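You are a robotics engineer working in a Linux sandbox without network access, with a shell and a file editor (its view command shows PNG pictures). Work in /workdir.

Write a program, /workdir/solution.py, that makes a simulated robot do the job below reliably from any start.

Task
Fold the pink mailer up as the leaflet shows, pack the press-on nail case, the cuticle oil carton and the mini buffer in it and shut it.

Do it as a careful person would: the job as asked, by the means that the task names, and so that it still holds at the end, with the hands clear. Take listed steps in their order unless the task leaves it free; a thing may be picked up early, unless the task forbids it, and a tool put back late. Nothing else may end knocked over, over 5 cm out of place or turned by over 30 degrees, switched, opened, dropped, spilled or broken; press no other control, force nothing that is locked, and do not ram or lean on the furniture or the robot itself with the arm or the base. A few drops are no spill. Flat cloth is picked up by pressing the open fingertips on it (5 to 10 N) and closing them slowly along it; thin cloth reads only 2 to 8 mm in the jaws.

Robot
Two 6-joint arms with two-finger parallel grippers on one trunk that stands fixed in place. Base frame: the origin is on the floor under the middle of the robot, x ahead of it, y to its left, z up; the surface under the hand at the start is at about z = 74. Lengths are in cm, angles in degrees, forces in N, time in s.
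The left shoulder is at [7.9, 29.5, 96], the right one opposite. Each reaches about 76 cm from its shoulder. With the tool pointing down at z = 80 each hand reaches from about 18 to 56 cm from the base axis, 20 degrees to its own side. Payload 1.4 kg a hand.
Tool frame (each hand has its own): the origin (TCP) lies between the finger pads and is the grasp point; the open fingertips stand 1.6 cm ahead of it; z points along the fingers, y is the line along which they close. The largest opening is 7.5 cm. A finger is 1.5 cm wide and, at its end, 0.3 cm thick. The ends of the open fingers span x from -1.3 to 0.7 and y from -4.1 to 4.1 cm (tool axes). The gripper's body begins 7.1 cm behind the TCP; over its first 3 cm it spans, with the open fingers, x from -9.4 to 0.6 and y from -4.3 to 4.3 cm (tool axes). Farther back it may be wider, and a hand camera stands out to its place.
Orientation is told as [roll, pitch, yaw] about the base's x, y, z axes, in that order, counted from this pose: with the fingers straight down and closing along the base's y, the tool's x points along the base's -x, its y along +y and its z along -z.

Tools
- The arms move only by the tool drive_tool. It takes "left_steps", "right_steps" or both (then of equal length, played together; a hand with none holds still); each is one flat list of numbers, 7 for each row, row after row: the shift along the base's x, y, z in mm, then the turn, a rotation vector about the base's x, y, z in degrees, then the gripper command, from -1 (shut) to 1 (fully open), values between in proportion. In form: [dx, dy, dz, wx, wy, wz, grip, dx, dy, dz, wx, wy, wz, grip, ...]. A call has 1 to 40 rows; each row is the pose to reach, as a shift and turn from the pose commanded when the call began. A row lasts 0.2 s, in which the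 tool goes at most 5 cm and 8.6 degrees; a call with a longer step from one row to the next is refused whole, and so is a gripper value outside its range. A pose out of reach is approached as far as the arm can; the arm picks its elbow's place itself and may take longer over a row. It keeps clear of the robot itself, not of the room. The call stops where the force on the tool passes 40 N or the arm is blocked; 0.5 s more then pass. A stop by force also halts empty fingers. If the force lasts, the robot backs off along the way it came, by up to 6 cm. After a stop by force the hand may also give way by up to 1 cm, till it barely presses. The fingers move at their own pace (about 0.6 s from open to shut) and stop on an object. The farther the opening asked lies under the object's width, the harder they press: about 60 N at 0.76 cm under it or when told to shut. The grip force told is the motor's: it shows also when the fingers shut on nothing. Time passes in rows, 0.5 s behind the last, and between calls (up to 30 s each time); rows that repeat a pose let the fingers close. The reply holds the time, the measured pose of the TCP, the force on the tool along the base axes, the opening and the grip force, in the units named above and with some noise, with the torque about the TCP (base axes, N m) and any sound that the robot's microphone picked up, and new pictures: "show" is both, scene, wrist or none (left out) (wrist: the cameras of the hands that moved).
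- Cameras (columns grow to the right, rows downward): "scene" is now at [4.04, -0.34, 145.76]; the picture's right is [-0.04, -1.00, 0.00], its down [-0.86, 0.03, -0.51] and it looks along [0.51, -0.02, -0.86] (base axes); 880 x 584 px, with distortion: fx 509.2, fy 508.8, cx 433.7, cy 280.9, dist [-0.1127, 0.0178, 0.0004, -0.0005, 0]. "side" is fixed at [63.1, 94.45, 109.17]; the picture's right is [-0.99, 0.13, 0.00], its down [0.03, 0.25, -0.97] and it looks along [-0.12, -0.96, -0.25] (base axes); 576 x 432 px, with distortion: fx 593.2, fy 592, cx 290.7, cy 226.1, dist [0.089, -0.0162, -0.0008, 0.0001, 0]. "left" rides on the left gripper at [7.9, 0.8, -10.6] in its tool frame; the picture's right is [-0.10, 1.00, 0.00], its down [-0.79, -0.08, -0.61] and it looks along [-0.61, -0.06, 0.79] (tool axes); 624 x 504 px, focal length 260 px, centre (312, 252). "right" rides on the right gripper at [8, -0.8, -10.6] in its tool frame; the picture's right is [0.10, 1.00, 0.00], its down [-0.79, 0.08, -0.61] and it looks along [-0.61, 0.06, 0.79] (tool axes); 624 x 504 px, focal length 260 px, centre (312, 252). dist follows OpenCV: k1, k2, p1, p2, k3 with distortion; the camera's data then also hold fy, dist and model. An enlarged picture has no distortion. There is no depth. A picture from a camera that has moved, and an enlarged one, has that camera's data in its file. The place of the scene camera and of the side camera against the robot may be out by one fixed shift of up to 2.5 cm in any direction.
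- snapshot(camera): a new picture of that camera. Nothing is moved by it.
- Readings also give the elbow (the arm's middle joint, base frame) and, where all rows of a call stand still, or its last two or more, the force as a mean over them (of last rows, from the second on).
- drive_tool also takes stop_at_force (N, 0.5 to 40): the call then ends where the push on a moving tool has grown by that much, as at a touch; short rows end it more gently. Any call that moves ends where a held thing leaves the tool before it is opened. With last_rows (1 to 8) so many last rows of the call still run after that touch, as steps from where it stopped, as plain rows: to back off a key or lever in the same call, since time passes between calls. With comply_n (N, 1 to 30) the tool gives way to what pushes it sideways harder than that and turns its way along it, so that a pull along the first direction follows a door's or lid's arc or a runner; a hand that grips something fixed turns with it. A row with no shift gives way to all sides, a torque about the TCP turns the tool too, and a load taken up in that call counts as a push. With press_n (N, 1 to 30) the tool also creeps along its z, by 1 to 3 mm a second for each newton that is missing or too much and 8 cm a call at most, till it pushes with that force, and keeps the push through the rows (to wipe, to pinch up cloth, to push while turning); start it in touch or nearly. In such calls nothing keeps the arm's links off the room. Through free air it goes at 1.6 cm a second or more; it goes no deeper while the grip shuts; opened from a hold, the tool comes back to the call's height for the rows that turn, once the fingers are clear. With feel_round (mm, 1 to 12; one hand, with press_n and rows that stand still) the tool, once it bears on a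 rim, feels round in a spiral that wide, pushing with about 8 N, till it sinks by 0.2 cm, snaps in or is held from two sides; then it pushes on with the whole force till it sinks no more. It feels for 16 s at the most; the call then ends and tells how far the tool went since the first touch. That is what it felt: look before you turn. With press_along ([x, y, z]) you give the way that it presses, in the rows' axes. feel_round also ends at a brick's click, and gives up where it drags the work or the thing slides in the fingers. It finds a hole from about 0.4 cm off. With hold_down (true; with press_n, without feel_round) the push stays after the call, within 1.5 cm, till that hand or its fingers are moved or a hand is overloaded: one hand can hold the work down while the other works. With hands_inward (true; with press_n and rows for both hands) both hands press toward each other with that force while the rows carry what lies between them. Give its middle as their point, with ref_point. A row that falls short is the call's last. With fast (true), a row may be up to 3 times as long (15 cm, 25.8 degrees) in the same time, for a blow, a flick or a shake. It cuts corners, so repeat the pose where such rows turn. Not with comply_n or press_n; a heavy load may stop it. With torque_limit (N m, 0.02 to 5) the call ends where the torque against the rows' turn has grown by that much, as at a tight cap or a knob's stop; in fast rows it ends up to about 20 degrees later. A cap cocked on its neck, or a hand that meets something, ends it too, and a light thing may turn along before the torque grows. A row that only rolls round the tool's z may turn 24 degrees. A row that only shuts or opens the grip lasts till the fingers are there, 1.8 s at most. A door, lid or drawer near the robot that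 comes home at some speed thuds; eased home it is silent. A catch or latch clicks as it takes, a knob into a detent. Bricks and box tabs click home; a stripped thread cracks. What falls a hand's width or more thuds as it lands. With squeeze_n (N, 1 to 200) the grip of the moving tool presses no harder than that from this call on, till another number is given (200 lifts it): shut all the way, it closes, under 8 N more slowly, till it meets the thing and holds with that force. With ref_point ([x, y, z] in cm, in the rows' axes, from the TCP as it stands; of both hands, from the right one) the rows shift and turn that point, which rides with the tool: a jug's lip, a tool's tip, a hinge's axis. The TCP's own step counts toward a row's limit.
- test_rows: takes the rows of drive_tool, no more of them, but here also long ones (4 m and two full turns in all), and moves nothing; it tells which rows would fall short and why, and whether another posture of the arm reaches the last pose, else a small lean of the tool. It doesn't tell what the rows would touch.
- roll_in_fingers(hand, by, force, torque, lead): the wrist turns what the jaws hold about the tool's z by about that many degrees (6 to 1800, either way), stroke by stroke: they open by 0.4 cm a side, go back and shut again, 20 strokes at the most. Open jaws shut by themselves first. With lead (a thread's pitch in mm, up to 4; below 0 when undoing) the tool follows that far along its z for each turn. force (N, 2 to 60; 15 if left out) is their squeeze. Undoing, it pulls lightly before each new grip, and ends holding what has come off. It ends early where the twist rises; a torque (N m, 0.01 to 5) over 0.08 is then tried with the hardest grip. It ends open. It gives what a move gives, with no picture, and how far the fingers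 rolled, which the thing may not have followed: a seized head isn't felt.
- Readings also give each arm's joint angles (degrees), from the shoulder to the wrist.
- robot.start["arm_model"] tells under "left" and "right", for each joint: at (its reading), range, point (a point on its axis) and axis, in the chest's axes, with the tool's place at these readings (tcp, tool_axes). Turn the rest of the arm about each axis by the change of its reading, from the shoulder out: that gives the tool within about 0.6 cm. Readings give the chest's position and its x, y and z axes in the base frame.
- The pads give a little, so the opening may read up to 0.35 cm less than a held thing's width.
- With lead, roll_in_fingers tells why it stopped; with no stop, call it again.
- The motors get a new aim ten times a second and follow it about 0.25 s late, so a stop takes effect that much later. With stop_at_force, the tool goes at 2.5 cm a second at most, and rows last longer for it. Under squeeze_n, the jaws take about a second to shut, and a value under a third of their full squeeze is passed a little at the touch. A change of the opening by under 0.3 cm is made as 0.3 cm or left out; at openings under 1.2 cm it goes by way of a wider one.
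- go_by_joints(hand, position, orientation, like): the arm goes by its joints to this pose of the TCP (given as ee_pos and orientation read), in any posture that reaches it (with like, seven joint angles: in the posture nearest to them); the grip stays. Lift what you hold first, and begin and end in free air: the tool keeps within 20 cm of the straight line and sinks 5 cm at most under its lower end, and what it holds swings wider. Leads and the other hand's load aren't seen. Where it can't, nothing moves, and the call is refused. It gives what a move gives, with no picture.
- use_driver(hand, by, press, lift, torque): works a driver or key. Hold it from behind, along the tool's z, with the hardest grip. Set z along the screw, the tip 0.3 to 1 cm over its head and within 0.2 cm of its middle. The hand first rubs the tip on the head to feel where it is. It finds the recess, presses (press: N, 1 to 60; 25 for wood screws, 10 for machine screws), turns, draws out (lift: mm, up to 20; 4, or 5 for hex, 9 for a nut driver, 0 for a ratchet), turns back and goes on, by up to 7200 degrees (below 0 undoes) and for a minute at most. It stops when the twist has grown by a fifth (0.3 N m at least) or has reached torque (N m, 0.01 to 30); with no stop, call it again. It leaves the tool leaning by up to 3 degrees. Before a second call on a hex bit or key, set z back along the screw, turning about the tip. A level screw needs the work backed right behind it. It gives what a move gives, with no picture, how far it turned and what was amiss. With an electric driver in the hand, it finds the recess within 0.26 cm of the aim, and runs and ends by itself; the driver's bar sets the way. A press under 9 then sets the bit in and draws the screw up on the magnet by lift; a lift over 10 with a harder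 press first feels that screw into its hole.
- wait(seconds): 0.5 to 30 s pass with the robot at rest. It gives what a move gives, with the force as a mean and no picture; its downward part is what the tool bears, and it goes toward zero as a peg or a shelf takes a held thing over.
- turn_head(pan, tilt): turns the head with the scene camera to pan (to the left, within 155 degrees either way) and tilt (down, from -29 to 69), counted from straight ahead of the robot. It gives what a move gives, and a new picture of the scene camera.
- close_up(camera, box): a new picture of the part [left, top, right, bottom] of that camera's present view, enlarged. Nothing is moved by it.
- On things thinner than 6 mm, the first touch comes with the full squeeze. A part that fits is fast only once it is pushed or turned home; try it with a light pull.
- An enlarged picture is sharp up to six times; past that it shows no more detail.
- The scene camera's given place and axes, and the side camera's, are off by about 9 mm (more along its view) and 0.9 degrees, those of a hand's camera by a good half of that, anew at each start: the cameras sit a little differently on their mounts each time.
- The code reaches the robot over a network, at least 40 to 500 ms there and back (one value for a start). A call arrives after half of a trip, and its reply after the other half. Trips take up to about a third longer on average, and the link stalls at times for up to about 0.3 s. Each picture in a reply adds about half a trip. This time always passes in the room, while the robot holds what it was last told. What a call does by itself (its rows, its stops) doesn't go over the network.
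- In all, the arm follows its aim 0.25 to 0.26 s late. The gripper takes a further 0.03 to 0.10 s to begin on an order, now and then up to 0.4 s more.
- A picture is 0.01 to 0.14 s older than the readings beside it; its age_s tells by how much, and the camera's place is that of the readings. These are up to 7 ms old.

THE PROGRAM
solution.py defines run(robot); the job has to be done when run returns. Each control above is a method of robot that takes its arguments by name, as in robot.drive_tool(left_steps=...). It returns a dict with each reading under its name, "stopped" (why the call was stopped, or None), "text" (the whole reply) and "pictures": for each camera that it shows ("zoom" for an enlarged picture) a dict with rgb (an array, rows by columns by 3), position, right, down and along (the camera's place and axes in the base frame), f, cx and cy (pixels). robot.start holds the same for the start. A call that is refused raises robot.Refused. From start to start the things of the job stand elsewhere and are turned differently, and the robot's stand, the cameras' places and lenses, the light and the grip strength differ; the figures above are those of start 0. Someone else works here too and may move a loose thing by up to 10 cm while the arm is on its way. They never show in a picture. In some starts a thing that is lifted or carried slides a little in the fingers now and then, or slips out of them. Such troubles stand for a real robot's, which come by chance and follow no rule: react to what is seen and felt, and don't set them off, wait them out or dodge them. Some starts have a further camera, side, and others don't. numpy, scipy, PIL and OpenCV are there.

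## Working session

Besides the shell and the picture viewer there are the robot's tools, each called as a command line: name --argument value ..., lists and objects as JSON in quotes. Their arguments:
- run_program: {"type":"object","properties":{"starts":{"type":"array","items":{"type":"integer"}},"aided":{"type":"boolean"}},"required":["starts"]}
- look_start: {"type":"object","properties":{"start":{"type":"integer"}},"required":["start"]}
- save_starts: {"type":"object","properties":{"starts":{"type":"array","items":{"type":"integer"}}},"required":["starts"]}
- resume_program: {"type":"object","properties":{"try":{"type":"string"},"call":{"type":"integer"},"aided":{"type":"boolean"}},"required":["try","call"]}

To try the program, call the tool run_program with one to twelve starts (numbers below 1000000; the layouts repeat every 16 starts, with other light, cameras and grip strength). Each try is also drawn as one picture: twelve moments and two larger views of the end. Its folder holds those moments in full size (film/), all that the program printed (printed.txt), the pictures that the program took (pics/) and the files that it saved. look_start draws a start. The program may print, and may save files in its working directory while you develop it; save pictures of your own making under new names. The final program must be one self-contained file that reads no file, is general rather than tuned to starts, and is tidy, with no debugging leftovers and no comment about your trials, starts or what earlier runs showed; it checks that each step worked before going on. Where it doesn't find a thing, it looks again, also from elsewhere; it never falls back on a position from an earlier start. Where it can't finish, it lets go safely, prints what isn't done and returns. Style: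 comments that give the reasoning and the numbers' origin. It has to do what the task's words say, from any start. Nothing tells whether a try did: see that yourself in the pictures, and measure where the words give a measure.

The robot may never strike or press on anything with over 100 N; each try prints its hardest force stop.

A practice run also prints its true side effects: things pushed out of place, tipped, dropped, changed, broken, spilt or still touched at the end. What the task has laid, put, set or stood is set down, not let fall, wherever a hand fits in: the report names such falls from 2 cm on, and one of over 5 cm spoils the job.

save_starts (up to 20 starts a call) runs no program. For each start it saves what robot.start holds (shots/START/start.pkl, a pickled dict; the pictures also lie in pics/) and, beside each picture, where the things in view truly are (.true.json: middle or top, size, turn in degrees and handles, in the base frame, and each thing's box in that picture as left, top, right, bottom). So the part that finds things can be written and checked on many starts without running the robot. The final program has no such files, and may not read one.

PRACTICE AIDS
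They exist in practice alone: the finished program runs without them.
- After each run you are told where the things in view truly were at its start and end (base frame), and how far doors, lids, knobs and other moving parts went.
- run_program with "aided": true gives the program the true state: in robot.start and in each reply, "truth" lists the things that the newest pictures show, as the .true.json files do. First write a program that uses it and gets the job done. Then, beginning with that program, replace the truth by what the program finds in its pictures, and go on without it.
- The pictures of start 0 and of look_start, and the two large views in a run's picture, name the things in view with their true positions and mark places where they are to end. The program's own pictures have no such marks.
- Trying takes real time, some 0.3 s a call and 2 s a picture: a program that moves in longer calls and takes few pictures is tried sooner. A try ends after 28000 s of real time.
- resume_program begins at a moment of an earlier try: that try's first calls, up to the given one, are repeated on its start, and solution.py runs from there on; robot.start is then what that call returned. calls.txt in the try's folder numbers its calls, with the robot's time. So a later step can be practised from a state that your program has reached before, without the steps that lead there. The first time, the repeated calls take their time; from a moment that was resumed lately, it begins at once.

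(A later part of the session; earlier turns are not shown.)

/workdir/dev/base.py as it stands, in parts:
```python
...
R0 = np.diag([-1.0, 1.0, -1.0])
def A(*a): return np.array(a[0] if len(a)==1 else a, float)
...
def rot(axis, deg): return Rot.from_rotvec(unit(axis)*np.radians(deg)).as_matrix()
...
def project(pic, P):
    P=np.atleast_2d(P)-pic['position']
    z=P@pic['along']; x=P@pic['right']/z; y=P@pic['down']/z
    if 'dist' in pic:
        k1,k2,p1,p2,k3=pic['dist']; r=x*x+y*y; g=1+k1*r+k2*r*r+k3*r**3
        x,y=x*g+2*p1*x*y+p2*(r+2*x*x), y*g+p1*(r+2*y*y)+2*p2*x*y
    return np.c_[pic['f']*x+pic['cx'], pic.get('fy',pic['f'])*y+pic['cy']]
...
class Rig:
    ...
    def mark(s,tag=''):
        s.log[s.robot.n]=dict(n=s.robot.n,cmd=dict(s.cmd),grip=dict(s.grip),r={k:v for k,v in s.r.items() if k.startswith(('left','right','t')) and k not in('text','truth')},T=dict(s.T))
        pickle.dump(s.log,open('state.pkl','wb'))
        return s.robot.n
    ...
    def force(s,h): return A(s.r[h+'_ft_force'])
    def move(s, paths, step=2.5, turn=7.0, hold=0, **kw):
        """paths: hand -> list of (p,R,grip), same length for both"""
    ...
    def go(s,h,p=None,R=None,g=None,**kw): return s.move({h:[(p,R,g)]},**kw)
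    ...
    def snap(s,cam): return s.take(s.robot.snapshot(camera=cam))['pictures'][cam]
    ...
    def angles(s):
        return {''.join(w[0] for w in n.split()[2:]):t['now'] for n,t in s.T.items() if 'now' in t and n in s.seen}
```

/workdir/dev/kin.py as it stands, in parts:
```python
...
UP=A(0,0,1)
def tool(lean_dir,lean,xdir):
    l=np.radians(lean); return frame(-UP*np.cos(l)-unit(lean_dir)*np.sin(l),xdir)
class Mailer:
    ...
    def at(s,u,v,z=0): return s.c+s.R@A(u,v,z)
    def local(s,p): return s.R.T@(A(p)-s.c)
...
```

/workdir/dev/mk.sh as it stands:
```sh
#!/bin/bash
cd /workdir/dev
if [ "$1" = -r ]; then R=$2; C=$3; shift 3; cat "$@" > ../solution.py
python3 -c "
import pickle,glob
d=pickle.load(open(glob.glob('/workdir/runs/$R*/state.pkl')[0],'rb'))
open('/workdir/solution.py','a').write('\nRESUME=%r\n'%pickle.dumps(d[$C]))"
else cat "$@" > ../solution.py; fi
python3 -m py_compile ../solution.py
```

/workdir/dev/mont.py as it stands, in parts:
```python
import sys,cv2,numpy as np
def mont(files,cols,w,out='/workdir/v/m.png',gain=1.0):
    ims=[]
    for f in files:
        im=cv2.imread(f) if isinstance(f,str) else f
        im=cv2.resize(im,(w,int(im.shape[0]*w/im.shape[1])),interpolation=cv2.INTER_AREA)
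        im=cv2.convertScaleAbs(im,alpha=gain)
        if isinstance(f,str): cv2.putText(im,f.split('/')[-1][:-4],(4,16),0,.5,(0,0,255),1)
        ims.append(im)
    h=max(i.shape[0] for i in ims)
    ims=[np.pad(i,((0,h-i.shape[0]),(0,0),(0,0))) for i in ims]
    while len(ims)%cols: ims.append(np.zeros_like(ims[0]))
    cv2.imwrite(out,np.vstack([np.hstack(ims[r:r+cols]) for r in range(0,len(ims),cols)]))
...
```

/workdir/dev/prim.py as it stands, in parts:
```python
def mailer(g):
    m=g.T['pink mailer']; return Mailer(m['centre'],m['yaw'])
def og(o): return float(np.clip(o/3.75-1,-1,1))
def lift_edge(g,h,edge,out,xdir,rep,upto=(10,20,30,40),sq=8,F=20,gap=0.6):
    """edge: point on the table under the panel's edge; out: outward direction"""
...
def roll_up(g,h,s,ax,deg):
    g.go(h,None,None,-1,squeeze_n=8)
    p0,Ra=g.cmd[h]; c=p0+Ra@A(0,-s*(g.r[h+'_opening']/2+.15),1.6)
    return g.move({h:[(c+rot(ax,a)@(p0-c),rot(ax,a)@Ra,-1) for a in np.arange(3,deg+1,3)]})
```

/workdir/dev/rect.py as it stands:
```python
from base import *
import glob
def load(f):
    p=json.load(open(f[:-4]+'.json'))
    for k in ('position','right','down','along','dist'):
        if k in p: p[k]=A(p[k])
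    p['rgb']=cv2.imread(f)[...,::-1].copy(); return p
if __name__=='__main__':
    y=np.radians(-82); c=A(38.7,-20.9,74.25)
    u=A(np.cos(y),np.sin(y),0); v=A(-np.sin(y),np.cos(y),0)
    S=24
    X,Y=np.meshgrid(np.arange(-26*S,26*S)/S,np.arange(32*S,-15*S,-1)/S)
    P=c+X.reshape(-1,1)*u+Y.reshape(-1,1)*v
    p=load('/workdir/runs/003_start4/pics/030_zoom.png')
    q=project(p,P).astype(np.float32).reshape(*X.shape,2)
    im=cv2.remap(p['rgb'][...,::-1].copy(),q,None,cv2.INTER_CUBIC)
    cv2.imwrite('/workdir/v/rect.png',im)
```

run_program --starts '[8,9,10,11,12,13,14,15]' --aided true

```text
start 8: the program ran to its end; ended at 8 s after 4 calls; force stops 0; side effects: none; picture: runs/020_start8/film.png
truly, at the start (base frame, cm): pink mailer middle [29.9, -25.0, 74.1], turned -107.0 degrees; press-on nail case middle [55.8, 0.0, 75.2], turned 148.0 degrees; pink mailer inside top [30.3, -25.1, 74.3], turned -107.0 degrees; cuticle oil carton middle [59.6, 6.1, 75.2], turned 148.0 degrees; mini buffer middle [62.6, 10.8, 75.2], turned 148.0 degrees; pink mailer back wall middle [38.6, -27.7, 74.1], turned to -0.0 degrees (shut 90.0, open 0.0); pink mailer lid middle [47.1, -30.2, 74.1], turned to -0.0 degrees (shut 90.0, open 0.0); pink mailer right back ear middle [34.9, -39.2, 74.1], turned to 0.0 degrees (shut 90.0, open 0.0); pink mailer left back ear middle [42.0, -16.0, 74.1], turned to 0.0 degrees (shut 90.0, open 0.0); pink mailer right lid wing middle [44.0, -40.8, 74.1], turned to 0.0 degrees (shut 90.0, open 0.0); pink mailer right outer wall middle [26.2, -37.5, 74.1], turned to -0.0 degrees (shut 90.0, open 0.0); pink mailer left inner wall middle [35.7, -6.0, 74.1], turned to 0.0 degrees (shut 90.0, open 0.0); pink mailer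 left lid wing middle [50.4, -19.7, 74.1], turned to 0.0 degrees (shut 90.0, open 0.0); pink mailer left outer wall middle [33.7, -12.6, 74.1], turned to -0.0 degrees (shut 90.0, open 0.0); pink mailer right wall top middle [25.1, -40.8, 74.1], turned to 0.0 degrees (shut 90.0, open 0.0); pink mailer front wall middle [21.3, -22.4, 74.1], turned to 0.0 degrees (shut 90.0, open 0.0)
truly, at the end (base frame, cm): pink mailer middle [29.9, -25.0, 74.1], turned -107.0 degrees; press-on nail case middle [55.8, 0.0, 75.2], turned 148.0 degrees; pink mailer inside top [30.3, -25.1, 74.3], turned -107.0 degrees; cuticle oil carton middle [59.6, 6.1, 75.2], turned 148.0 degrees; mini buffer middle [62.6, 10.8, 75.2], turned 148.0 degrees; pink mailer right inner wall middle [24.2, -44.1, 74.1], turned to 0.0 degrees (shut 90.0, open 0.0); pink mailer right wall top middle [25.1, -40.8, 74.1], turned to 0.0 degrees (shut 90.0, open 0.0); pink mailer right outer wall middle [26.2, -37.5, 74.1], turned to -0.0 degrees (shut 90.0, open 0.0); pink mailer right front ear middle [17.9, -34.0, 74.1], turned to -0.0 degrees (shut 90.0, open 0.0); pink mailer right back ear middle [34.9, -39.2, 74.1], turned to 0.0 degrees (shut 90.0, open 0.0); mailer leaflet middle [50.1, -57.5, 87.3], turned -140.0 degrees; pink mailer right lid wing middle [44.0, -40.8, 74.1], turned to 0.0 degrees (shut 90.0, open 0.0)
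truly, parts that move: pink mailer back wall turns from 90 (shut) to 0 (open) degrees: -0 at the start, -0 to -0 on the way, -0 at the end; pink mailer lid turns from 90 (shut) to 0 (open) degrees: -0 at the start, -0 to -0 on the way, -0 at the end; pink mailer right back ear turns from 90 (shut) to 0 (open) degrees: 0 at the start, 0 to 0 on the way, 0 at the end; pink mailer left back ear turns from 90 (shut) to 0 (open) degrees: 0 at the start, 0 to 0 on the way, 0 at the end; pink mailer right lid wing turns from 90 (shut) to 0 (open) degrees: 0 at the start, 0 to 0 on the way, 0 at the end; pink mailer right outer wall turns from 90 (shut) to 0 (open) degrees: -0 at the start, -0 to -0 on the way, -0 at the end; pink mailer left inner wall turns from 90 (shut) to 0 (open) degrees: 0 at the start, 0 to 0 on the way, 0 at the end; pink mailer left lid wing turns from 90 (shut) to 0 (open) degrees: 0 at the start, 0 to 0 on the way, 0 at the end

start 9: the program ran to its end; ended at 9 s after 4 calls; force stops 0; side effects: none; picture: runs/020_start9/film.png
truly, at the start (base frame, cm): pink mailer middle [48.3, -21.2, 74.1], turned -88.0 degrees; press-on nail case middle [44.1, 24.9, 75.2], turned 4.0 degrees; pink mailer inside top [48.7, -21.2, 74.3], turned -88.0 degrees; cuticle oil carton middle [44.6, 17.7, 75.2], turned 4.0 degrees; mini buffer middle [45.0, 12.2, 75.2], turned 4.0 degrees; pink mailer left front ear middle [39.0, -9.4, 74.1], turned to -0.0 degrees (shut 90.0, open 0.0); pink mailer front wall middle [39.2, -21.5, 74.1], turned to 0.0 degrees (shut 90.0, open 0.0); pink mailer left outer wall middle [47.9, -8.2, 74.1], turned to -0.0 degrees (shut 90.0, open 0.0); pink mailer left wall top middle [47.8, -4.7, 74.1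], turned to 0.0 degrees (shut 90.0, open 0.0); pink mailer left inner wall middle [47.6, -1.3, 74.1], turned to 0.0 degrees (shut 90.0, open 0.0); pink mailer right front ear middle [39.7, -33.6, 74.1], turned to -0.0 degrees (shut 90.0, open 0.0); pink mailer left back ear middle [56.8, -8.8, 74.1], turned to 0.0 degrees (shut 90.0, open 0.0); pink mailer back wall middle [57.3, -20.9, 74.1], turned to -0.0 degrees (shut 90.0, open 0.0); pink mailer right outer wall middle [48.7, -34.2, 74.1], turned to -0.0 degrees (shut 90.0, open 0.0); pink mailer right wall top middle [48.8, -37.7, 74.1], turned to 0.0 degrees (shut 90.0, open 0.0); pink mailer right back ear middle [57.5, -33.1, 74.1], turned to 0.0 degrees (shut 90.0, open 0.0)
truly, at the end (base frame, cm): pink mailer middle [48.3, -21.2, 74.1], turned -88.0 degrees; press-on nail case middle [44.1, 24.9, 75.2], turned 4.0 degrees; pink mailer inside top [48.7, -21.2, 74.3], turned -88.0 degrees; cuticle oil carton middle [44.6, 17.7, 75.2], turned 4.0 degrees; mini buffer middle [45.0, 12.2, 75.2], turned 4.0 degrees
truly, parts that move: pink mailer left front ear turns from 90 (shut) to 0 (open) degrees: -0 at the start, -0 to -0 on the way, -0 at the end; pink mailer front wall turns from 90 (shut) to 0 (open) degrees: 0 at the start, 0 to 0 on the way, 0 at the end; pink mailer left outer wall turns from 90 (shut) to 0 (open) degrees: -0 at the start, -0 to -0 on the way, -0 at the end; pink mailer left wall top turns from 90 (shut) to 0 (open) degrees: 0 at the start, 0 to 0 on the way, 0 at the end; pink mailer left inner wall turns from 90 (shut) to 0 (open) degrees: 0 at the start, 0 to 0 on the way, 0 at the end; pink mailer right front ear turns from 90 (shut) to 0 (open) degrees: -0 at the start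, -0 to -0 on the way, -0 at the end; pink mailer left back ear turns from 90 (shut) to 0 (open) degrees: 0 at the start, 0 to 0 on the way, 0 at the end; pink mailer back wall turns from 90 (shut) to 0 (open) degrees: -0 at the start, -0 to -0 on the way, -0 at the end

start 10: the program ran to its end; ended at 9 s after 4 calls; force stops 0; side effects: none; picture: runs/020_start10/film.png
truly, at the start (base frame, cm): pink mailer middle [25.9, -19.2, 74.1], turned -151.0 degrees; press-on nail case middle [57.7, 4.3, 75.2], turned -153.0 degrees; pink mailer inside top [26.1, -19.5, 74.3], turned -151.0 degrees; cuticle oil carton middle [54.5, 10.7, 75.2], turned -153.0 degrees; mini buffer middle [52.0, 15.7, 75.2], turned -153.0 degrees; pink mailer left back ear middle [40.8, -21.0, 74.1], turned to 0.0 degrees (shut 90.0, open 0.0); pink mailer left outer wall middle [37.2, -12.8, 74.1], turned to -0.0 degrees (shut 90.0, open 0.0); pink mailer left wall top middle [40.3, -11.1, 74.1], turned to 0.0 degrees (shut 90.0, open 0.0); pink mailer left inner wall middle [43.2, -9.4, 74.1], turned to 0.0 degrees (shut 90.0, open 0.0); pink mailer back wall middle [30.3, -27.1, 74.1], turned to -0.0 degrees (shut 90.0, open 0.0); pink mailer left lid wing middle [44.3, -29.5, 74.1], turned to 0.0 degrees (shut 90.0, open 0.0); pink mailer left front ear middle [32.1, -5.5, 74.1], turned to -0.0 degrees (shut 90.0, open 0.0); pink mailer lid middle [34.7, -34.8, 74.1], turned to -0.0 degrees (shut 90.0, open 0.0); pink mailer front wall middle [21.5, -11.3, 74.1], turned to 0.0 degrees (shut 90.0, open 0.0); pink mailer right back ear middle [19.7, -32.9, 74.1], turned to 0.0 degrees (shut 90.0, open 0.0); pink mailer tuck flap middle [38.8, -42.2, 74.1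], turned to -0.0 degrees (shut 90.0, open 0.0)
truly, at the end (base frame, cm): pink mailer middle [25.9, -19.2, 74.1], turned -151.0 degrees; press-on nail case middle [57.7, 4.3, 75.2], turned -153.0 degrees; pink mailer inside top [26.1, -19.5, 74.3], turned -151.0 degrees; cuticle oil carton middle [54.5, 10.7, 75.2], turned -153.0 degrees; mini buffer middle [52.0, 15.7, 75.2], turned -153.0 degrees; pink mailer right lid wing middle [25.1, -40.3, 74.1], turned to 0.0 degrees (shut 90.0, open 0.0); pink mailer right back ear middle [19.7, -32.9, 74.1], turned to 0.0 degrees (shut 90.0, open 0.0); pink mailer right inner wall middle [8.5, -28.9, 74.1], turned to 0.0 degrees (shut 90.0, open 0.0); pink mailer tuck flap middle [38.8, -42.2, 74.1], turned to -0.0 degrees (shut 90.0, open 0.0); mailer leaflet middle [49.9, -54.9, 87.3], turned -139.0 degrees; pink mailer right wall top middle [11.5, -27.2, 74.1], turned to 0.0 degrees (shut 90.0, open 0.0); pink mailer lid middle [34.7, -34.8, 74.1], turned to -0.0 degrees (shut 90.0, open 0.0); pink mailer right outer wall middle [14.5, -25.5, 74.1], turned to -0.0 degrees (shut 90.0, open 0.0)
truly, parts that move: pink mailer left back ear turns from 90 (shut) to 0 (open) degrees: 0 at the start, 0 to 0 on the way, 0 at the end; pink mailer left outer wall turns from 90 (shut) to 0 (open) degrees: -0 at the start, -0 to -0 on the way, -0 at the end; pink mailer left wall top turns from 90 (shut) to 0 (open) degrees: 0 at the start, 0 to 0 on the way, 0 at the end; pink mailer left inner wall turns from 90 (shut) to 0 (open) degrees: 0 at the start, 0 to 0 on the way, 0 at the end; pink mailer back wall turns from 90 (shut) to 0 (open) degrees: -0 at the start, -0 to -0 on the way, -0 at the end; pink mailer left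 lid wing turns from 90 (shut) to 0 (open) degrees: 0 at the start, 0 to 0 on the way, 0 at the end; pink mailer left front ear turns from 90 (shut) to 0 (open) degrees: -0 at the start, -0 to -0 on the way, -0 at the end; pink mailer lid turns from 90 (shut) to 0 (open) degrees: -0 at the start, -0 to -0 on the way, -0 at the end

start 11: the program ran to its end; ended at 8 s after 4 calls; force stops 0; side effects: none; picture: runs/020_start11/film.png
truly, at the start (base frame, cm): pink mailer middle [28.8, -9.6, 74.1], turned -161.0 degrees; press-on nail case middle [64.1, 13.7, 75.2], turned -20.0 degrees; pink mailer inside top [28.9, -10.0, 74.3], turned -161.0 degrees; cuticle oil carton middle [61.6, 6.9, 75.2], turned -20.0 degrees; mini buffer middle [59.6, 1.7, 75.2], turned -20.0 degrees; pink mailer back wall middle [31.7, -18.2, 74.1], turned to -0.0 degrees (shut 90.0, open 0.0); pink mailer left outer wall middle [41.1, -5.5, 74.1], turned to -0.0 degrees (shut 90.0, open 0.0); pink mailer front wall middle [25.9, -1.1, 74.1], turned to 0.0 degrees (shut 90.0, open 0.0); pink mailer left back ear middle [43.1, -14.2, 74.1], turned to 0.0 degrees (shut 90.0, open 0.0); pink mailer right outer wall middle [16.5, -13.8, 74.1], turned to -0.0 degrees (shut 90.0, open 0.0); pink mailer right back ear middle [20.1, -21.9, 74.1], turned to 0.0 degrees (shut 90.0, open 0.0); pink mailer left wall top middle [44.4, -4.4, 74.1], turned to 0.0 degrees (shut 90.0, open 0.0); pink mailer lid middle [34.5, -26.6, 74.1], turned to -0.0 degrees (shut 90.0, open 0.0); pink mailer left front ear middle [37.4, 2.7, 74.1], turned to -0.0 degrees (shut 90.0, open 0.0); pink mailer right front ear middle [14.5, -5.0, 74.1], turned to -0.0 degrees (shut 90.0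, open 0.0); pink mailer left lid wing middle [45.0, -23.2, 74.1], turned to 0.0 degrees (shut 90.0, open 0.0)
truly, at the end (base frame, cm): pink mailer middle [28.8, -9.6, 74.1], turned -161.0 degrees; press-on nail case middle [64.1, 13.7, 75.2], turned -20.0 degrees; pink mailer inside top [28.9, -10.0, 74.3], turned -161.0 degrees; cuticle oil carton middle [61.6, 6.9, 75.2], turned -20.0 degrees; mini buffer middle [59.6, 1.7, 75.2], turned -20.0 degrees; pink mailer right lid wing middle [24.1, -30.2, 74.1], turned to 0.0 degrees (shut 90.0, open 0.0); mailer leaflet middle [49.0, -50.2, 87.3], turned -150.0 degrees; pink mailer tuck flap middle [37.2, -34.7, 74.1], turned to -0.0 degrees (shut 90.0, open 0.0)
truly, parts that move: pink mailer back wall turns from 90 (shut) to 0 (open) degrees: -0 at the start, -0 to -0 on the way, -0 at the end; pink mailer left outer wall turns from 90 (shut) to 0 (open) degrees: -0 at the start, -0 to -0 on the way, -0 at the end; pink mailer front wall turns from 90 (shut) to 0 (open) degrees: 0 at the start, 0 to 0 on the way, 0 at the end; pink mailer left back ear turns from 90 (shut) to 0 (open) degrees: 0 at the start, 0 to 0 on the way, 0 at the end; pink mailer right outer wall turns from 90 (shut) to 0 (open) degrees: -0 at the start, -0 to -0 on the way, -0 at the end; pink mailer right back ear turns from 90 (shut) to 0 (open) degrees: 0 at the start, 0 to 0 on the way, 0 at the end; pink mailer left wall top turns from 90 (shut) to 0 (open) degrees: 0 at the start, 0 to 0 on the way, 0 at the end; pink mailer lid turns from 90 (shut) to 0 (open) degrees: -0 at the start, -0 to -0 on the way, -0 at the end

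start 12: the program ran to its end; ended at 10 s after 4 calls; force stops 0; side effects: none; picture: runs/020_start12/film.png
truly, at the start (base frame, cm): pink mailer middle [37.9, -7.5, 74.1], turned -111.0 degrees; press-on nail case middle [72.3, 16.5, 75.2], turned -54.0 degrees; pink mailer inside top [38.2, -7.6, 74.3], turned -111.0 degrees; cuticle oil carton middle [66.5, 12.3, 75.2], turned -54.0 degrees; mini buffer middle [61.9, 9.1, 75.2], turned -54.0 degrees; pink mailer front wall middle [29.5, -4.2, 74.1], turned to 0.0 degrees (shut 90.0, open 0.0); pink mailer right front ear middle [25.2, -15.5, 74.1], turned to -0.0 degrees (shut 90.0, open 0.0); pink mailer right outer wall middle [33.2, -19.6, 74.1], turned to -0.0 degrees (shut 90.0, open 0.0); pink mailer right wall top middle [31.9, -22.8, 74.1], turned to 0.0 degrees (shut 90.0, open 0.0); pink mailer left front ear middle [33.9, 7.1, 74.1], turned to -0.0 degrees (shut 90.0, open 0.0); pink mailer left inner wall middle [45.1, 11.1, 74.1], turned to 0.0 degrees (shut 90.0, open 0.0); pink mailer back wall middle [46.3, -10.7, 74.1], turned to -0.0 degrees (shut 90.0, open 0.0); pink mailer left wall top middle [43.8, 7.9, 74.1], turned to 0.0 degrees (shut 90.0, open 0.0); pink mailer right back ear middle [41.8, -22.0, 74.1], turned to 0.0 degrees (shut 90.0, open 0.0); pink mailer right inner wall middle [30.7, -26.0, 74.1], turned to 0.0 degrees (shut 90.0, open 0.0); pink mailer left outer wall middle [42.6, 4.7, 74.1], turned to -0.0 degrees (shut 90.0, open 0.0)
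truly, at the end (base frame, cm): pink mailer middle [37.9, -7.5, 74.1], turned -111.0 degrees; press-on nail case middle [72.3, 16.5, 75.2], turned -54.0 degrees; pink mailer inside top [38.2, -7.6, 74.3], turned -111.0 degrees; cuticle oil carton middle [66.5, 12.3, 75.2], turned -54.0 degrees; mini buffer middle [61.9, 9.1, 75.2], turned -54.0 degrees
truly, parts that move: pink mailer front wall turns from 90 (shut) to 0 (open) degrees: 0 at the start, 0 to 0 on the way, 0 at the end; pink mailer right front ear turns from 90 (shut) to 0 (open) degrees: -0 at the start, -0 to -0 on the way, -0 at the end; pink mailer right outer wall turns from 90 (shut) to 0 (open) degrees: -0 at the start, -0 to -0 on the way, -0 at the end; pink mailer right wall top turns from 90 (shut) to 0 (open) degrees: 0 at the start, 0 to 0 on the way, 0 at the end; pink mailer left front ear turns from 90 (shut) to 0 (open) degrees: -0 at the start, -0 to -0 on the way, -0 at the end; pink mailer left inner wall turns from 90 (shut) to 0 (open) degrees: 0 at the start, 0 to 0 on the way, 0 at the end; pink mailer back wall turns from 90 (shut) to 0 (open) degrees: -0 at the start, -0 to -0 on the way, -0 at the end; pink mailer left wall top turns from 90 (shut) to 0 (open) degrees: 0 at the start, 0 to 0 on the way, 0 at the end

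start 13: the program ran to its end; ended at 8 s after 4 calls; force stops 0; side effects: none; picture: runs/020_start13/film.png
truly, at the start (base frame, cm): pink mailer middle [34.6, -12.1, 74.1], turned -148.0 degrees; press-on nail case middle [62.6, 8.4, 75.2], turned -180.0 degrees; pink mailer inside top [34.9, -12.4, 74.3], turned -148.0 degrees; cuticle oil carton middle [62.6, 15.6, 75.2], turned -180.0 degrees; mini buffer middle [62.6, 21.2, 75.2], turned -180.0 degrees; pink mailer front wall middle [29.8, -4.5, 74.1], turned to 0.0 degrees (shut 90.0, open 0.0); pink mailer right outer wall middle [23.6, -19.0, 74.1], turned to -0.0 degrees (shut 90.0, open 0.0); pink mailer back wall middle [39.5, -19.8, 74.1], turned to -0.0 degrees (shut 90.0, open 0.0); pink mailer right front ear middle [19.6, -11.0, 74.1], turned to -0.0 degrees (shut 90.0, open 0.0); pink mailer right wall top middle [20.7, -20.9, 74.1], turned to 0.0 degrees (shut 90.0, open 0.0); pink mailer left front ear middle [40.1, 1.9, 74.1], turned to -0.0 degrees (shut 90.0, open 0.0); pink mailer right back ear middle [29.2, -26.1, 74.1], turned to 0.0 degrees (shut 90.0, open 0.0); pink mailer right inner wall middle [17.8, -22.7, 74.1], turned to 0.0 degrees (shut 90.0, open 0.0); pink mailer left outer wall middle [45.6, -5.2, 74.1], turned to -0.0 degrees (shut 90.0, open 0.0); pink mailer left back ear middle [49.7, -13.2, 74.1], turned to 0.0 degrees (shut 90.0, open 0.0); pink mailer lid middle [44.2, -27.3, 74.1], turned to -0.0 degrees (shut 90.0, open 0.0)
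truly, at the end (base frame, cm): pink mailer middle [34.6, -12.1, 74.1], turned -148.0 degrees; press-on nail case middle [62.6, 8.4, 75.2], turned -180.0 degrees; pink mailer inside top [34.9, -12.4, 74.3], turned -148.0 degrees; cuticle oil carton middle [62.6, 15.6, 75.2], turned -180.0 degrees; mini buffer middle [62.6, 21.2, 75.2], turned -180.0 degrees; pink mailer right lid wing middle [34.9, -33.2, 74.1], turned to 0.0 degrees (shut 90.0, open 0.0); pink mailer right back ear middle [29.2, -26.1, 74.1], turned to 0.0 degrees (shut 90.0, open 0.0); pink mailer right inner wall middle [17.8, -22.7, 74.1], turned to 0.0 degrees (shut 90.0, open 0.0)
truly, parts that move: pink mailer front wall turns from 90 (shut) to 0 (open) degrees: 0 at the start, 0 to 0 on the way, 0 at the end; pink mailer right outer wall turns from 90 (shut) to 0 (open) degrees: -0 at the start, -0 to -0 on the way, -0 at the end; pink mailer back wall turns from 90 (shut) to 0 (open) degrees: -0 at the start, -0 to -0 on the way, -0 at the end; pink mailer right front ear turns from 90 (shut) to 0 (open) degrees: -0 at the start, -0 to -0 on the way, -0 at the end; pink mailer right wall top turns from 90 (shut) to 0 (open) degrees: 0 at the start, 0 to 0 on the way, 0 at the end; pink mailer left front ear turns from 90 (shut) to 0 (open) degrees: -0 at the start, -0 to -0 on the way, -0 at the end; pink mailer right back ear turns from 90 (shut) to 0 (open) degrees: 0 at the start, 0 to 0 on the way, 0 at the end; pink mailer right inner wall turns from 90 (shut) to 0 (open) degrees: 0 at the start, 0 to 0 on the way, 0 at the end

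start 14: the program ran to its end; ended at 9 s after 4 calls; force stops 0; side effects: none; picture: runs/020_start14/film.png
truly, at the start (base frame, cm): pink mailer middle [32.5, -18.2, 74.1], turned -97.0 degrees; press-on nail case middle [40.0, 22.6, 75.2], turned -21.0 degrees; pink mailer inside top [32.9, -18.3, 74.3], turned -97.0 degrees; cuticle oil carton middle [37.4, 15.8, 75.2], turned -21.0 degrees; mini buffer middle [35.4, 10.6, 75.2], turned -21.0 degrees; pink mailer back wall middle [41.5, -19.3, 74.1], turned to -0.0 degrees (shut 90.0, open 0.0); pink mailer left inner wall middle [34.9, 1.5, 74.1], turned to 0.0 degrees (shut 90.0, open 0.0); cream order tray middle [37.8, 17.0, 74.6], turned -21.0 degrees; pink mailer front wall middle [23.6, -17.2, 74.1], turned to 0.0 degrees (shut 90.0, open 0.0); pink mailer left wall top middle [34.5, -1.9, 74.1], turned to 0.0 degrees (shut 90.0, open 0.0); pink mailer right outer wall middle [31.0, -31.1, 74.1], turned to -0.0 degrees (shut 90.0, open 0.0); pink mailer left outer wall middle [34.1, -5.3, 74.1], turned to -0.0 degrees (shut 90.0, open 0.0); pink mailer right back ear middle [39.9, -31.3, 74.1], turned to 0.0 degrees (shut 90.0, open 0.0); pink mailer left back ear middle [42.8, -7.3, 74.1], turned to 0.0 degrees (shut 90.0, open 0.0); pink mailer lid middle [50.3, -20.4, 74.1], turned to -0.0 degrees (shut 90.0, open 0.0); pink mailer left front ear middle [25.1, -5.1, 74.1], turned to -0.0 degrees (shut 90.0, open 0.0)
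truly, at the end (base frame, cm): pink mailer middle [32.5, -18.2, 74.1], turned -97.0 degrees; press-on nail case middle [40.0, 22.6, 75.2], turned -21.0 degrees; pink mailer inside top [32.9, -18.3, 74.3], turned -97.0 degrees; cuticle oil carton middle [37.4, 15.8, 75.2], turned -21.0 degrees; mini buffer middle [35.4, 10.6, 75.2], turned -21.0 degrees; pink mailer right inner wall middle [30.1, -38.0, 74.1], turned to 0.0 degrees (shut 90.0, open 0.0); pink mailer right wall top middle [30.5, -34.6, 74.1], turned to 0.0 degrees (shut 90.0, open 0.0); pink mailer right front ear middle [22.2, -29.2, 74.1], turned to -0.0 degrees (shut 90.0, open 0.0); pink mailer right outer wall middle [31.0, -31.1, 74.1], turned to -0.0 degrees (shut 90.0, open 0.0)
truly, parts that move: pink mailer back wall turns from 90 (shut) to 0 (open) degrees: -0 at the start, -0 to -0 on the way, -0 at the end; pink mailer left inner wall turns from 90 (shut) to 0 (open) degrees: 0 at the start, 0 to 0 on the way, 0 at the end; pink mailer front wall turns from 90 (shut) to 0 (open) degrees: 0 at the start, 0 to 0 on the way, 0 at the end; pink mailer left wall top turns from 90 (shut) to 0 (open) degrees: 0 at the start, 0 to 0 on the way, 0 at the end; pink mailer right outer wall turns from 90 (shut) to 0 (open) degrees: -0 at the start, -0 to -0 on the way, -0 at the end; pink mailer left outer wall turns from 90 (shut) to 0 (open) degrees: -0 at the start, -0 to -0 on the way, -0 at the end; pink mailer right back ear turns from 90 (shut) to 0 (open) degrees: 0 at the start, 0 to 0 on the way, 0 at the end; pink mailer left back ear turns from 90 (shut) to 0 (open) degrees: 0 at the start, 0 to 0 on the way, 0 at the end

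start 15: the program ran to its end; ended at 10 s after 4 calls; force stops 0; side effects: none; picture: runs/020_start15/film.png
truly, at the start (base frame, cm): pink mailer middle [35.7, -16.5, 74.1], turned -160.0 degrees; press-on nail case middle [58.7, 7.8, 75.2], turned -130.0 degrees; pink mailer inside top [35.8, -16.9, 74.3], turned -160.0 degrees; cuticle oil carton middle [53.2, 12.4, 75.2], turned -130.0 degrees; mini buffer middle [48.9, 16.0, 75.2], turned -130.0 degrees; pink mailer front wall middle [32.6, -8.0, 74.1], turned to 0.0 degrees (shut 90.0, open 0.0); pink mailer right front ear middle [21.2, -12.3, 74.1], turned to -0.0 degrees (shut 90.0, open 0.0); pink mailer right outer wall middle [23.5, -21.0, 74.1], turned to -0.0 degrees (shut 90.0, open 0.0); pink mailer left front ear middle [44.0, -3.9, 74.1], turned to -0.0 degrees (shut 90.0, open 0.0); pink mailer right wall top middle [20.2, -22.2, 74.1], turned to 0.0 degrees (shut 90.0, open 0.0); pink mailer back wall middle [38.8, -25.0, 74.1], turned to -0.0 degrees (shut 90.0, open 0.0); pink mailer left outer wall middle [47.9, -12.0, 74.1], turned to -0.0 degrees (shut 90.0, open 0.0); pink mailer right back ear middle [27.4, -29.0, 74.1], turned to 0.0 degrees (shut 90.0, open 0.0); pink mailer right inner wall middle [17.0, -23.4, 74.1], turned to 0.0 degrees (shut 90.0, open 0.0); pink mailer left wall top middle [51.2, -10.8, 74.1], turned to 0.0 degrees (shut 90.0, open 0.0); pink mailer left back ear middle [50.1, -20.7, 74.1], turned to 0.0 degrees (shut 90.0, open 0.0)
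truly, at the end (base frame, cm): pink mailer middle [35.7, -16.5, 74.1], turned -160.0 degrees; press-on nail case middle [58.7, 7.8, 75.2], turned -130.0 degrees; pink mailer inside top [35.8, -16.9, 74.3], turned -160.0 degrees; cuticle oil carton middle [53.2, 12.4, 75.2], turned -130.0 degrees; mini buffer middle [48.9, 16.0, 75.2], turned -130.0 degrees; pink mailer right lid wing middle [31.5, -37.2, 74.1], turned to 0.0 degrees (shut 90.0, open 0.0); mailer leaflet middle [49.5, -56.9, 87.3], turned -140.0 degrees; pink mailer right back ear middle [27.4, -29.0, 74.1], turned to 0.0 degrees (shut 90.0, open 0.0)
truly, parts that move: pink mailer front wall turns from 90 (shut) to 0 (open) degrees: 0 at the start, 0 to 0 on the way, 0 at the end; pink mailer right front ear turns from 90 (shut) to 0 (open) degrees: -0 at the start, -0 to -0 on the way, -0 at the end; pink mailer right outer wall turns from 90 (shut) to 0 (open) degrees: -0 at the start, -0 to -0 on the way, -0 at the end; pink mailer left front ear turns from 90 (shut) to 0 (open) degrees: -0 at the start, -0 to -0 on the way, -0 at the end; pink mailer right wall top turns from 90 (shut) to 0 (open) degrees: 0 at the start, 0 to 0 on the way, 0 at the end; pink mailer back wall turns from 90 (shut) to 0 (open) degrees: -0 at the start, -0 to -0 on the way, -0 at the end; pink mailer left outer wall turns from 90 (shut) to 0 (open) degrees: -0 at the start, -0 to -0 on the way, -0 at the end; pink mailer right back ear turns from 90 (shut) to 0 (open) degrees: 0 at the start, 0 to 0 on the way, 0 at the end
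```

```bash
cd /workdir/dev; ls ../runs/019_start0/pics; cat > top.py <<'EOF'
from rect import *
tiles=[]
S=3
X,Y=np.meshgrid(np.arange(95*S,-10*S,-1)/S,np.arange(50*S,-80*S,-1)/S,indexing='ij')
P=np.c_[X.ravel(),Y.ravel(),np.full(X.size,74.)]
for s in range(16):
    d=glob.glob(f'/workdir/runs/0[12][90]_start{s}/pics/002_scene.png'); d=[x for x in d if '/019_' in x or '/020_' in x][0]
    out=np.zeros((*X.shape,3),np.uint8)
    for f in (d.replace('002_','003_'),d):
        p=load(f); q=project(p,P).astype(np.float32).reshape(*X.shape,2)
        Pc=P-p['position']; ok=(np.hypot(Pc@p['right'],Pc@p['down'])<1.3*(Pc@p['along'])).reshape(X.shape)
        im=cv2.remap(p['rgb'][...,::-1].copy(),q,None,cv2.INTER_AREA)
        m=(im.sum(2)>0)&ok; out[m]=im[m]
    for x in range(0,100,20): out[(95-x)*S,::4]=255
    for y in range(-60,60,20): out[::4,(50-y)*S]=255
    cv2.putText(out,str(s),(5,25),0,0.9,(0,255,255),2)
    tiles.append(out)
cv2.imwrite('/workdir/v/m.png',np.vstack([np.hstack(tiles[i:i+4]) for i in range(0,16,4)]))
EOF
python3 top.py
```

```text
000_left.json
000_left.png
000_right.json
000_right.png
000_scene.json
000_scene.png
000_side.json
000_side.png
002_scene.json
002_scene.png
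003_scene.json
003_scene.png
004_scene.json
004_scene.png
```

View /workdir/v/m.png

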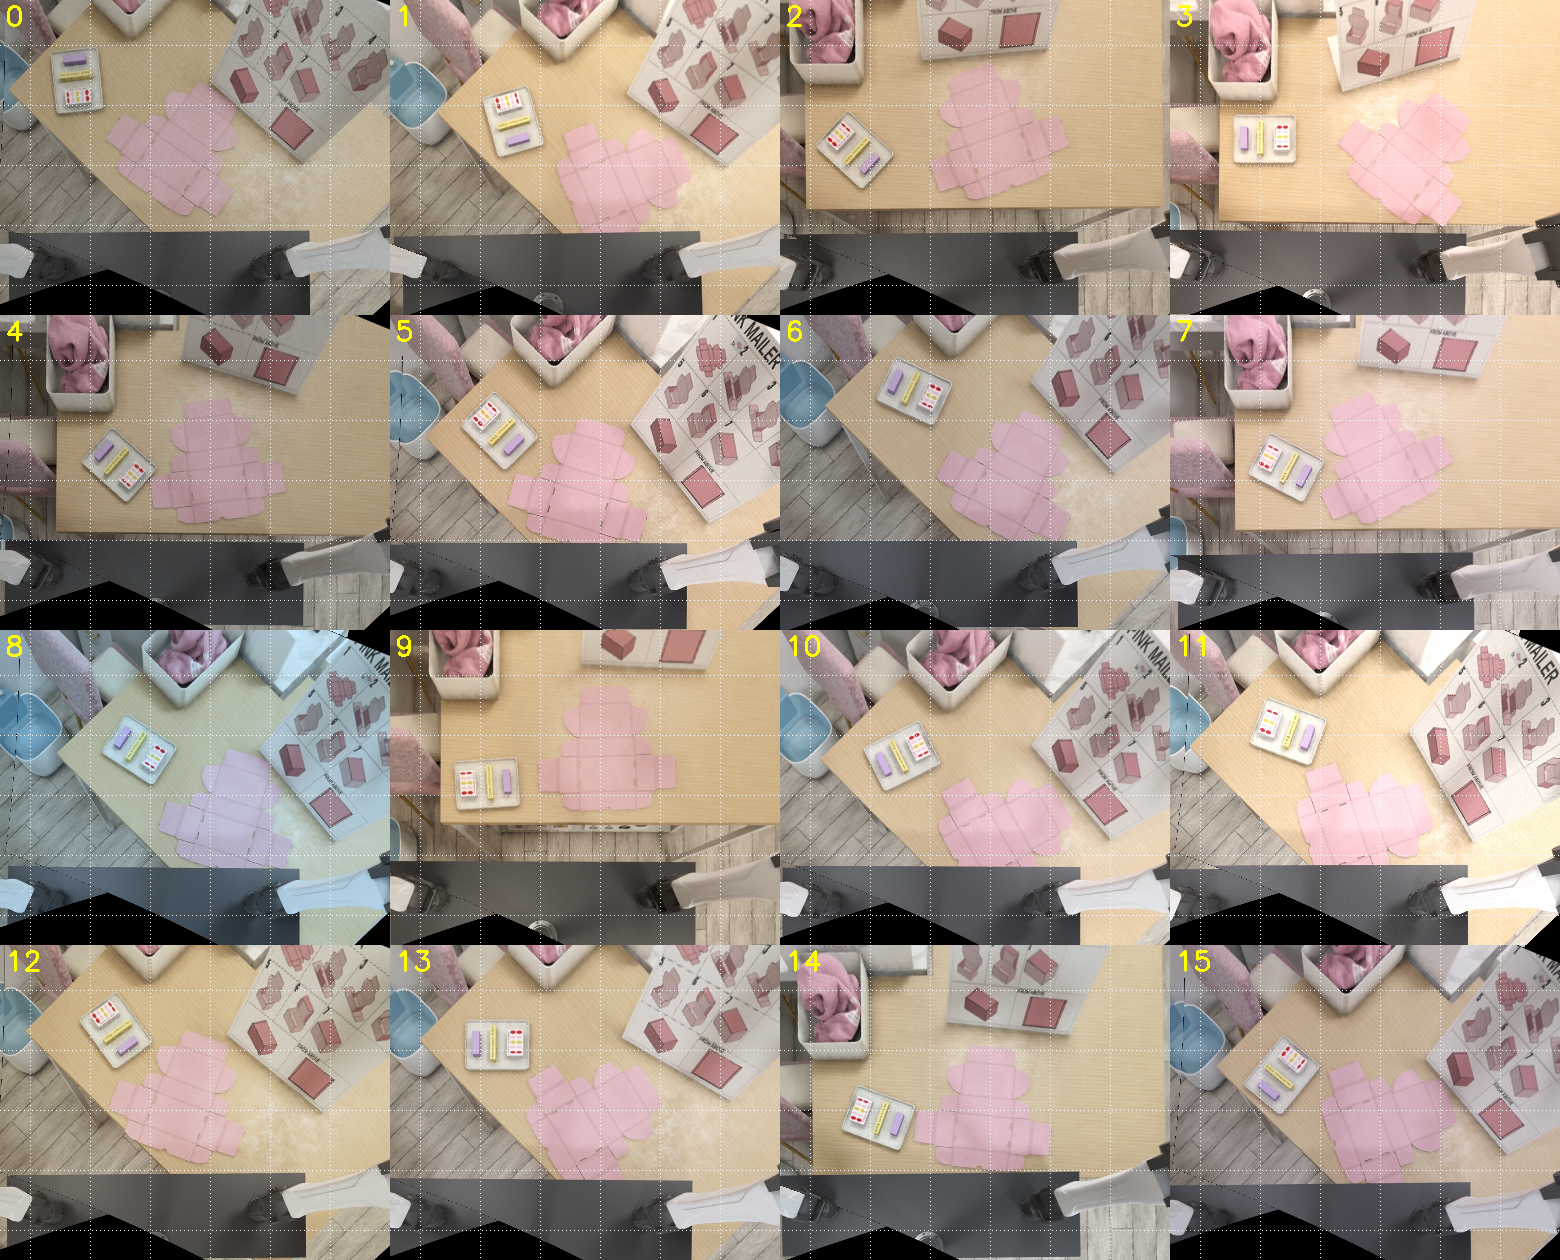

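```bash
cd /workdir/dev
cat > e2.py <<'EOF'
def run(robot):
    g=Rig(robot); M=mailer(g)
    h='right'
    def tip(h): p,R=g.pose(h); return M.local(p+R[:,2]*1.6)
    def rep(t):
        a=g.angles(); m=g.T['pink mailer']; print(t,tip(h),g.r[h+'_opening'],g.r[h+'_grasp_force'],g.force(h).round(),[a.get(k) for k in ('fw','rfe')],m['centre'],m['yaw'],m['tilt'])
    g.move({'left':[(A(25,45,100),R0,1)],'right':[(A(22,-45,100),R0,1)]},show='scene')
    out=-M.v; u0=5
    s,ax=lift_edge(g,h,M.at(u0,-12.2),out,M.u,rep)
    roll_up(g,h,s,ax,48); rep('rolled')
    p,R=g.cmd[h]
    g.go(h,g.pose(h)[0]+UP*0.7,None,1,hold=2,squeeze_n=200); rep('open')
    M=mailer(g); H=M.at(u0,-5.9,0.15); L=6.3
    th=g.angles()['fw']; lean=10
    R=tool(out,lean,M.u)
    E=lambda t: H+L*(out*np.cos(np.radians(t))+UP*np.sin(np.radians(t)))
    tipo=E(th)+out*0.3; tipo[2]=74.25
    p=tipo-R@A(0,s*3.75,1.6)
    g.go(h,p+UP*1.5,R); g.go(h,p,R,hold=1); rep('straddle')
    b=(tipo-E(th))@R[:,2]; print('b',b,'mark',g.mark())
    def pose(t):
        w=min(7.5,b/np.tan(np.radians(t+lean)))+0.3
        return E(t)-R@A(0,s*w/2,1.6-b),R,-1
    g.go(h,*pose(th),hold=4,squeeze_n=10); rep('gripped')
    for t0 in np.arange(th,90-lean,15):
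        g.move({h:[pose(t) for t in np.minimum(np.arange(t0+3,t0+15.1,3),90-lean)]}); rep(f'rise {t0+15}')
    g.snap('scene'); print('mark',g.mark())
    p0,Ra=g.cmd[h]
    for goal in (100,115):
        Q=rot(ax,goal-90+lean)
        g.move({h:[(H+rot(ax,a)@(p0-H),rot(ax,a)@Ra,-1) for a in np.linspace(goal-105+lean,goal-90+lean,4)]},hold=1,squeeze_n=25); rep(f'bent {goal}')
    Q=rot(ax,lean+5); g.go(h,H+Q@(p0-H),Q@Ra); g.go(h,None,None,og(4),hold=2); g.go(h,g.cmd[h][0]+UP*8,show='both'); rep('away'); print('mark',g.mark())
EOF
./mk.sh base.py kin.py prim.py e2.py
```

```text
(no output)
```

run_program --starts '[12]' --aided true

```text
start 12: the program ran to its end; ended at 71 s after 39 calls; force stops 0; side effects: none; picture: runs/021_start12/film.png
truly, at the start (base frame, cm): pink mailer middle [37.9, -7.5, 74.1], turned -111.0 degrees; press-on nail case middle [72.3, 16.5, 75.2], turned -54.0 degrees; pink mailer inside top [38.2, -7.6, 74.3], turned -111.0 degrees; cuticle oil carton middle [66.5, 12.3, 75.2], turned -54.0 degrees; mini buffer middle [61.9, 9.1, 75.2], turned -54.0 degrees; pink mailer front wall middle [29.5, -4.2, 74.1], turned to 0.0 degrees (shut 90.0, open 0.0); pink mailer right front ear middle [25.2, -15.5, 74.1], turned to -0.0 degrees (shut 90.0, open 0.0); pink mailer right outer wall middle [33.2, -19.6, 74.1], turned to -0.0 degrees (shut 90.0, open 0.0); pink mailer right wall top middle [31.9, -22.8, 74.1], turned to 0.0 degrees (shut 90.0, open 0.0); pink mailer left front ear middle [33.9, 7.1, 74.1], turned to -0.0 degrees (shut 90.0, open 0.0); pink mailer left inner wall middle [45.1, 11.1, 74.1], turned to 0.0 degrees (shut 90.0, open 0.0); pink mailer back wall middle [46.3, -10.7, 74.1],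 turned to -0.0 degrees (shut 90.0, open 0.0); pink mailer left wall top middle [43.8, 7.9, 74.1], turned to 0.0 degrees (shut 90.0, open 0.0); pink mailer right back ear middle [41.8, -22.0, 74.1], turned to 0.0 degrees (shut 90.0, open 0.0); pink mailer right inner wall middle [30.7, -26.0, 74.1], turned to 0.0 degrees (shut 90.0, open 0.0); pink mailer left outer wall middle [42.6, 4.7, 74.1], turned to -0.0 degrees (shut 90.0, open 0.0)
truly, at the end (base frame, cm): pink mailer middle [37.1, -8.2, 74.2], turned -111.0 degrees; press-on nail case middle [72.3, 16.5, 75.2], turned -54.0 degrees; pink mailer inside top [37.5, -8.4, 74.3], turned -111.0 degrees; cuticle oil carton middle [66.5, 12.3, 75.2], turned -54.0 degrees; mini buffer middle [61.9, 9.1, 75.2], turned -54.0 degrees; pink mailer front wall middle [28.7, -5.0, 74.4], turned to 4.5 degrees (shut 90.0, open 0.0); pink mailer right front ear middle [24.4, -16.3, 74.4], turned to -0.0 degrees (shut 90.0, open 0.0); pink mailer right outer wall middle [32.4, -20.4, 74.2], turned to 0.1 degrees (shut 90.0, open 0.0); pink mailer right wall top middle [31.1, -23.6, 74.2], turned to -0.0 degrees (shut 90.0, open 0.0); pink mailer back wall middle [45.5, -11.5, 74.2], turned to -0.0 degrees (shut 90.0, open 0.0); pink mailer right inner wall middle [29.8, -26.8, 74.2], turned to -0.0 degrees (shut 90.0, open 0.0); pink mailer right back ear middle [41.0, -22.8, 74.2], turned to 0.0 degrees (shut 90.0, open 0.0); pink mailer left front ear middle [33.2, 6.3, 74.4], turned to 0.3 degrees (shut 90.0, open 0.0); pink mailer left outer wall middle [41.8, 3.9, 74.2], turned to 0.1 degrees (shut 90.0, open 0.0); pink mailer left wall top middle [43.1, 7.1, 74.2], turned to 0.0 degrees (shut 90.0, open 0.0); pink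 mailer left back ear middle [49.8, -0.2, 74.2], turned to 0.1 degrees (shut 90.0, open 0.0)
truly, parts that move: pink mailer front wall turns from 90 (shut) to 0 (open) degrees: 0 at the start, 0 to 4.5 on the way, 4.5 at the end; pink mailer right front ear turns from 90 (shut) to 0 (open) degrees: -0 at the start, -0 to -0 on the way, -0 at the end; pink mailer right outer wall turns from 90 (shut) to 0 (open) degrees: -0 at the start, -0 to 0.1 on the way, 0.1 at the end; pink mailer right wall top turns from 90 (shut) to 0 (open) degrees: 0 at the start, 0 to 0 on the way, -0 at the end; pink mailer left front ear turns from 90 (shut) to 0 (open) degrees: -0 at the start, -0 to 0.3 on the way, 0.3 at the end; pink mailer left inner wall turns from 90 (shut) to 0 (open) degrees: 0 at the start, 0 to 0 on the way, 0 at the end; pink mailer back wall turns from 90 (shut) to 0 (open) degrees: -0 at the start, -0 to -0 on the way, -0 at the end; pink mailer left wall top turns from 90 (shut) to 0 (open) degrees: 0 at the start, 0 to 0 on the way, 0 at the end
down [ 4.72 -9.05  0.35] 7.49 0.0 [-2. -2. 19.] [0.0, -0.0] [37.9, -7.5, 74.1] -111.0 0
level 0.622486041542409 [(0.0, 0.66), (0.0, 0.61), (-0.01, 0.63), (0.0, 0.58), (0.01, 0.64), (-0.01, 0.54), (0.0, -0.48)]
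closed [ 4.63 -9.02  0.12] 6.24 7.9 [-6. -1. 20.] [0.4, -0.0] [37.9, -7.5, 74.2] -112.0 0
mark 21
rolled [ 4.68 -7.87  2.07] 3.04 0.1 [-4. -1.  9.] [4.5, -0.0] [37.2, -7.5, 74.2] -112.0 0
open [ 4.67 -9.4   4.02] 7.46 0.1 [-0.  0.  2.] [4.5, -0.0] [36.8, -7.6, 74.2] -112.0 0
straddle [ 4.76 -8.57  1.43] 7.49 0.1 [ 1. -0.  2.] [4.5, -0.0] [37.1, -8.2, 74.2] -111.0 0
b 0.33620766373148375 mark 26
gripped [  4.8  -11.12   1.01] 5.12 0.0 [2. 0. 2.] [4.5, -0.0] [37.1, -8.2, 74.2] -111.0 0
rise 19.5 [  5.53 -11.3    1.15] 2.11 0.1 [ 1.  0. -4.] [4.5, -0.0] [37.1, -8.2, 74.2] -111.0 0
rise 34.5 [  5.8  -11.2    2.48] 0.03 0.0 [-1.  1. -4.] [4.5, -0.0] [37.1, -8.2, 74.2] -111.0 0
rise 49.5 [  5.81 -10.31   3.6 ] 0.03 0.0 [-2.  1. -5.] [4.5, -0.0] [37.1, -8.2, 74.2] -111.0 0
rise 64.5 [ 5.68 -8.94  4.54] 0.03 0.1 [-2.  0. -4.] [4.5, -0.0] [37.1, -8.2, 74.2] -111.0 0
rise 79.5 [ 5.58 -7.31  5.05] 0.03 0.2 [-1.  1. -4.] [4.5, -0.0] [37.1, -8.2, 74.2] -111.0 0
rise 94.5 [ 5.6  -7.32  5.05] 0.03 0.1 [-2.  1. -4.] [4.5, -0.0] [37.1, -8.2, 74.2] -111.0 0
mark 34
bent 100 [ 4.92 -4.6   6.22] 0.03 0.1 [-6. -4. -0.] [4.5, -0.0] [37.1, -8.2, 74.2] -111.0 0
bent 115 [ 4.91 -3.14  5.7 ] 0.03 0.0 [-8. -3.  1.] [4.5, -0.0] [37.1, -8.2, 74.2] -111.0 0
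away [ 5.01 -5.12 12.98] 4.03 0.1 [ 1. -1. -2.] [4.5, -0.0] [37.1, -8.2, 74.2] -111.0 0
mark 39
```

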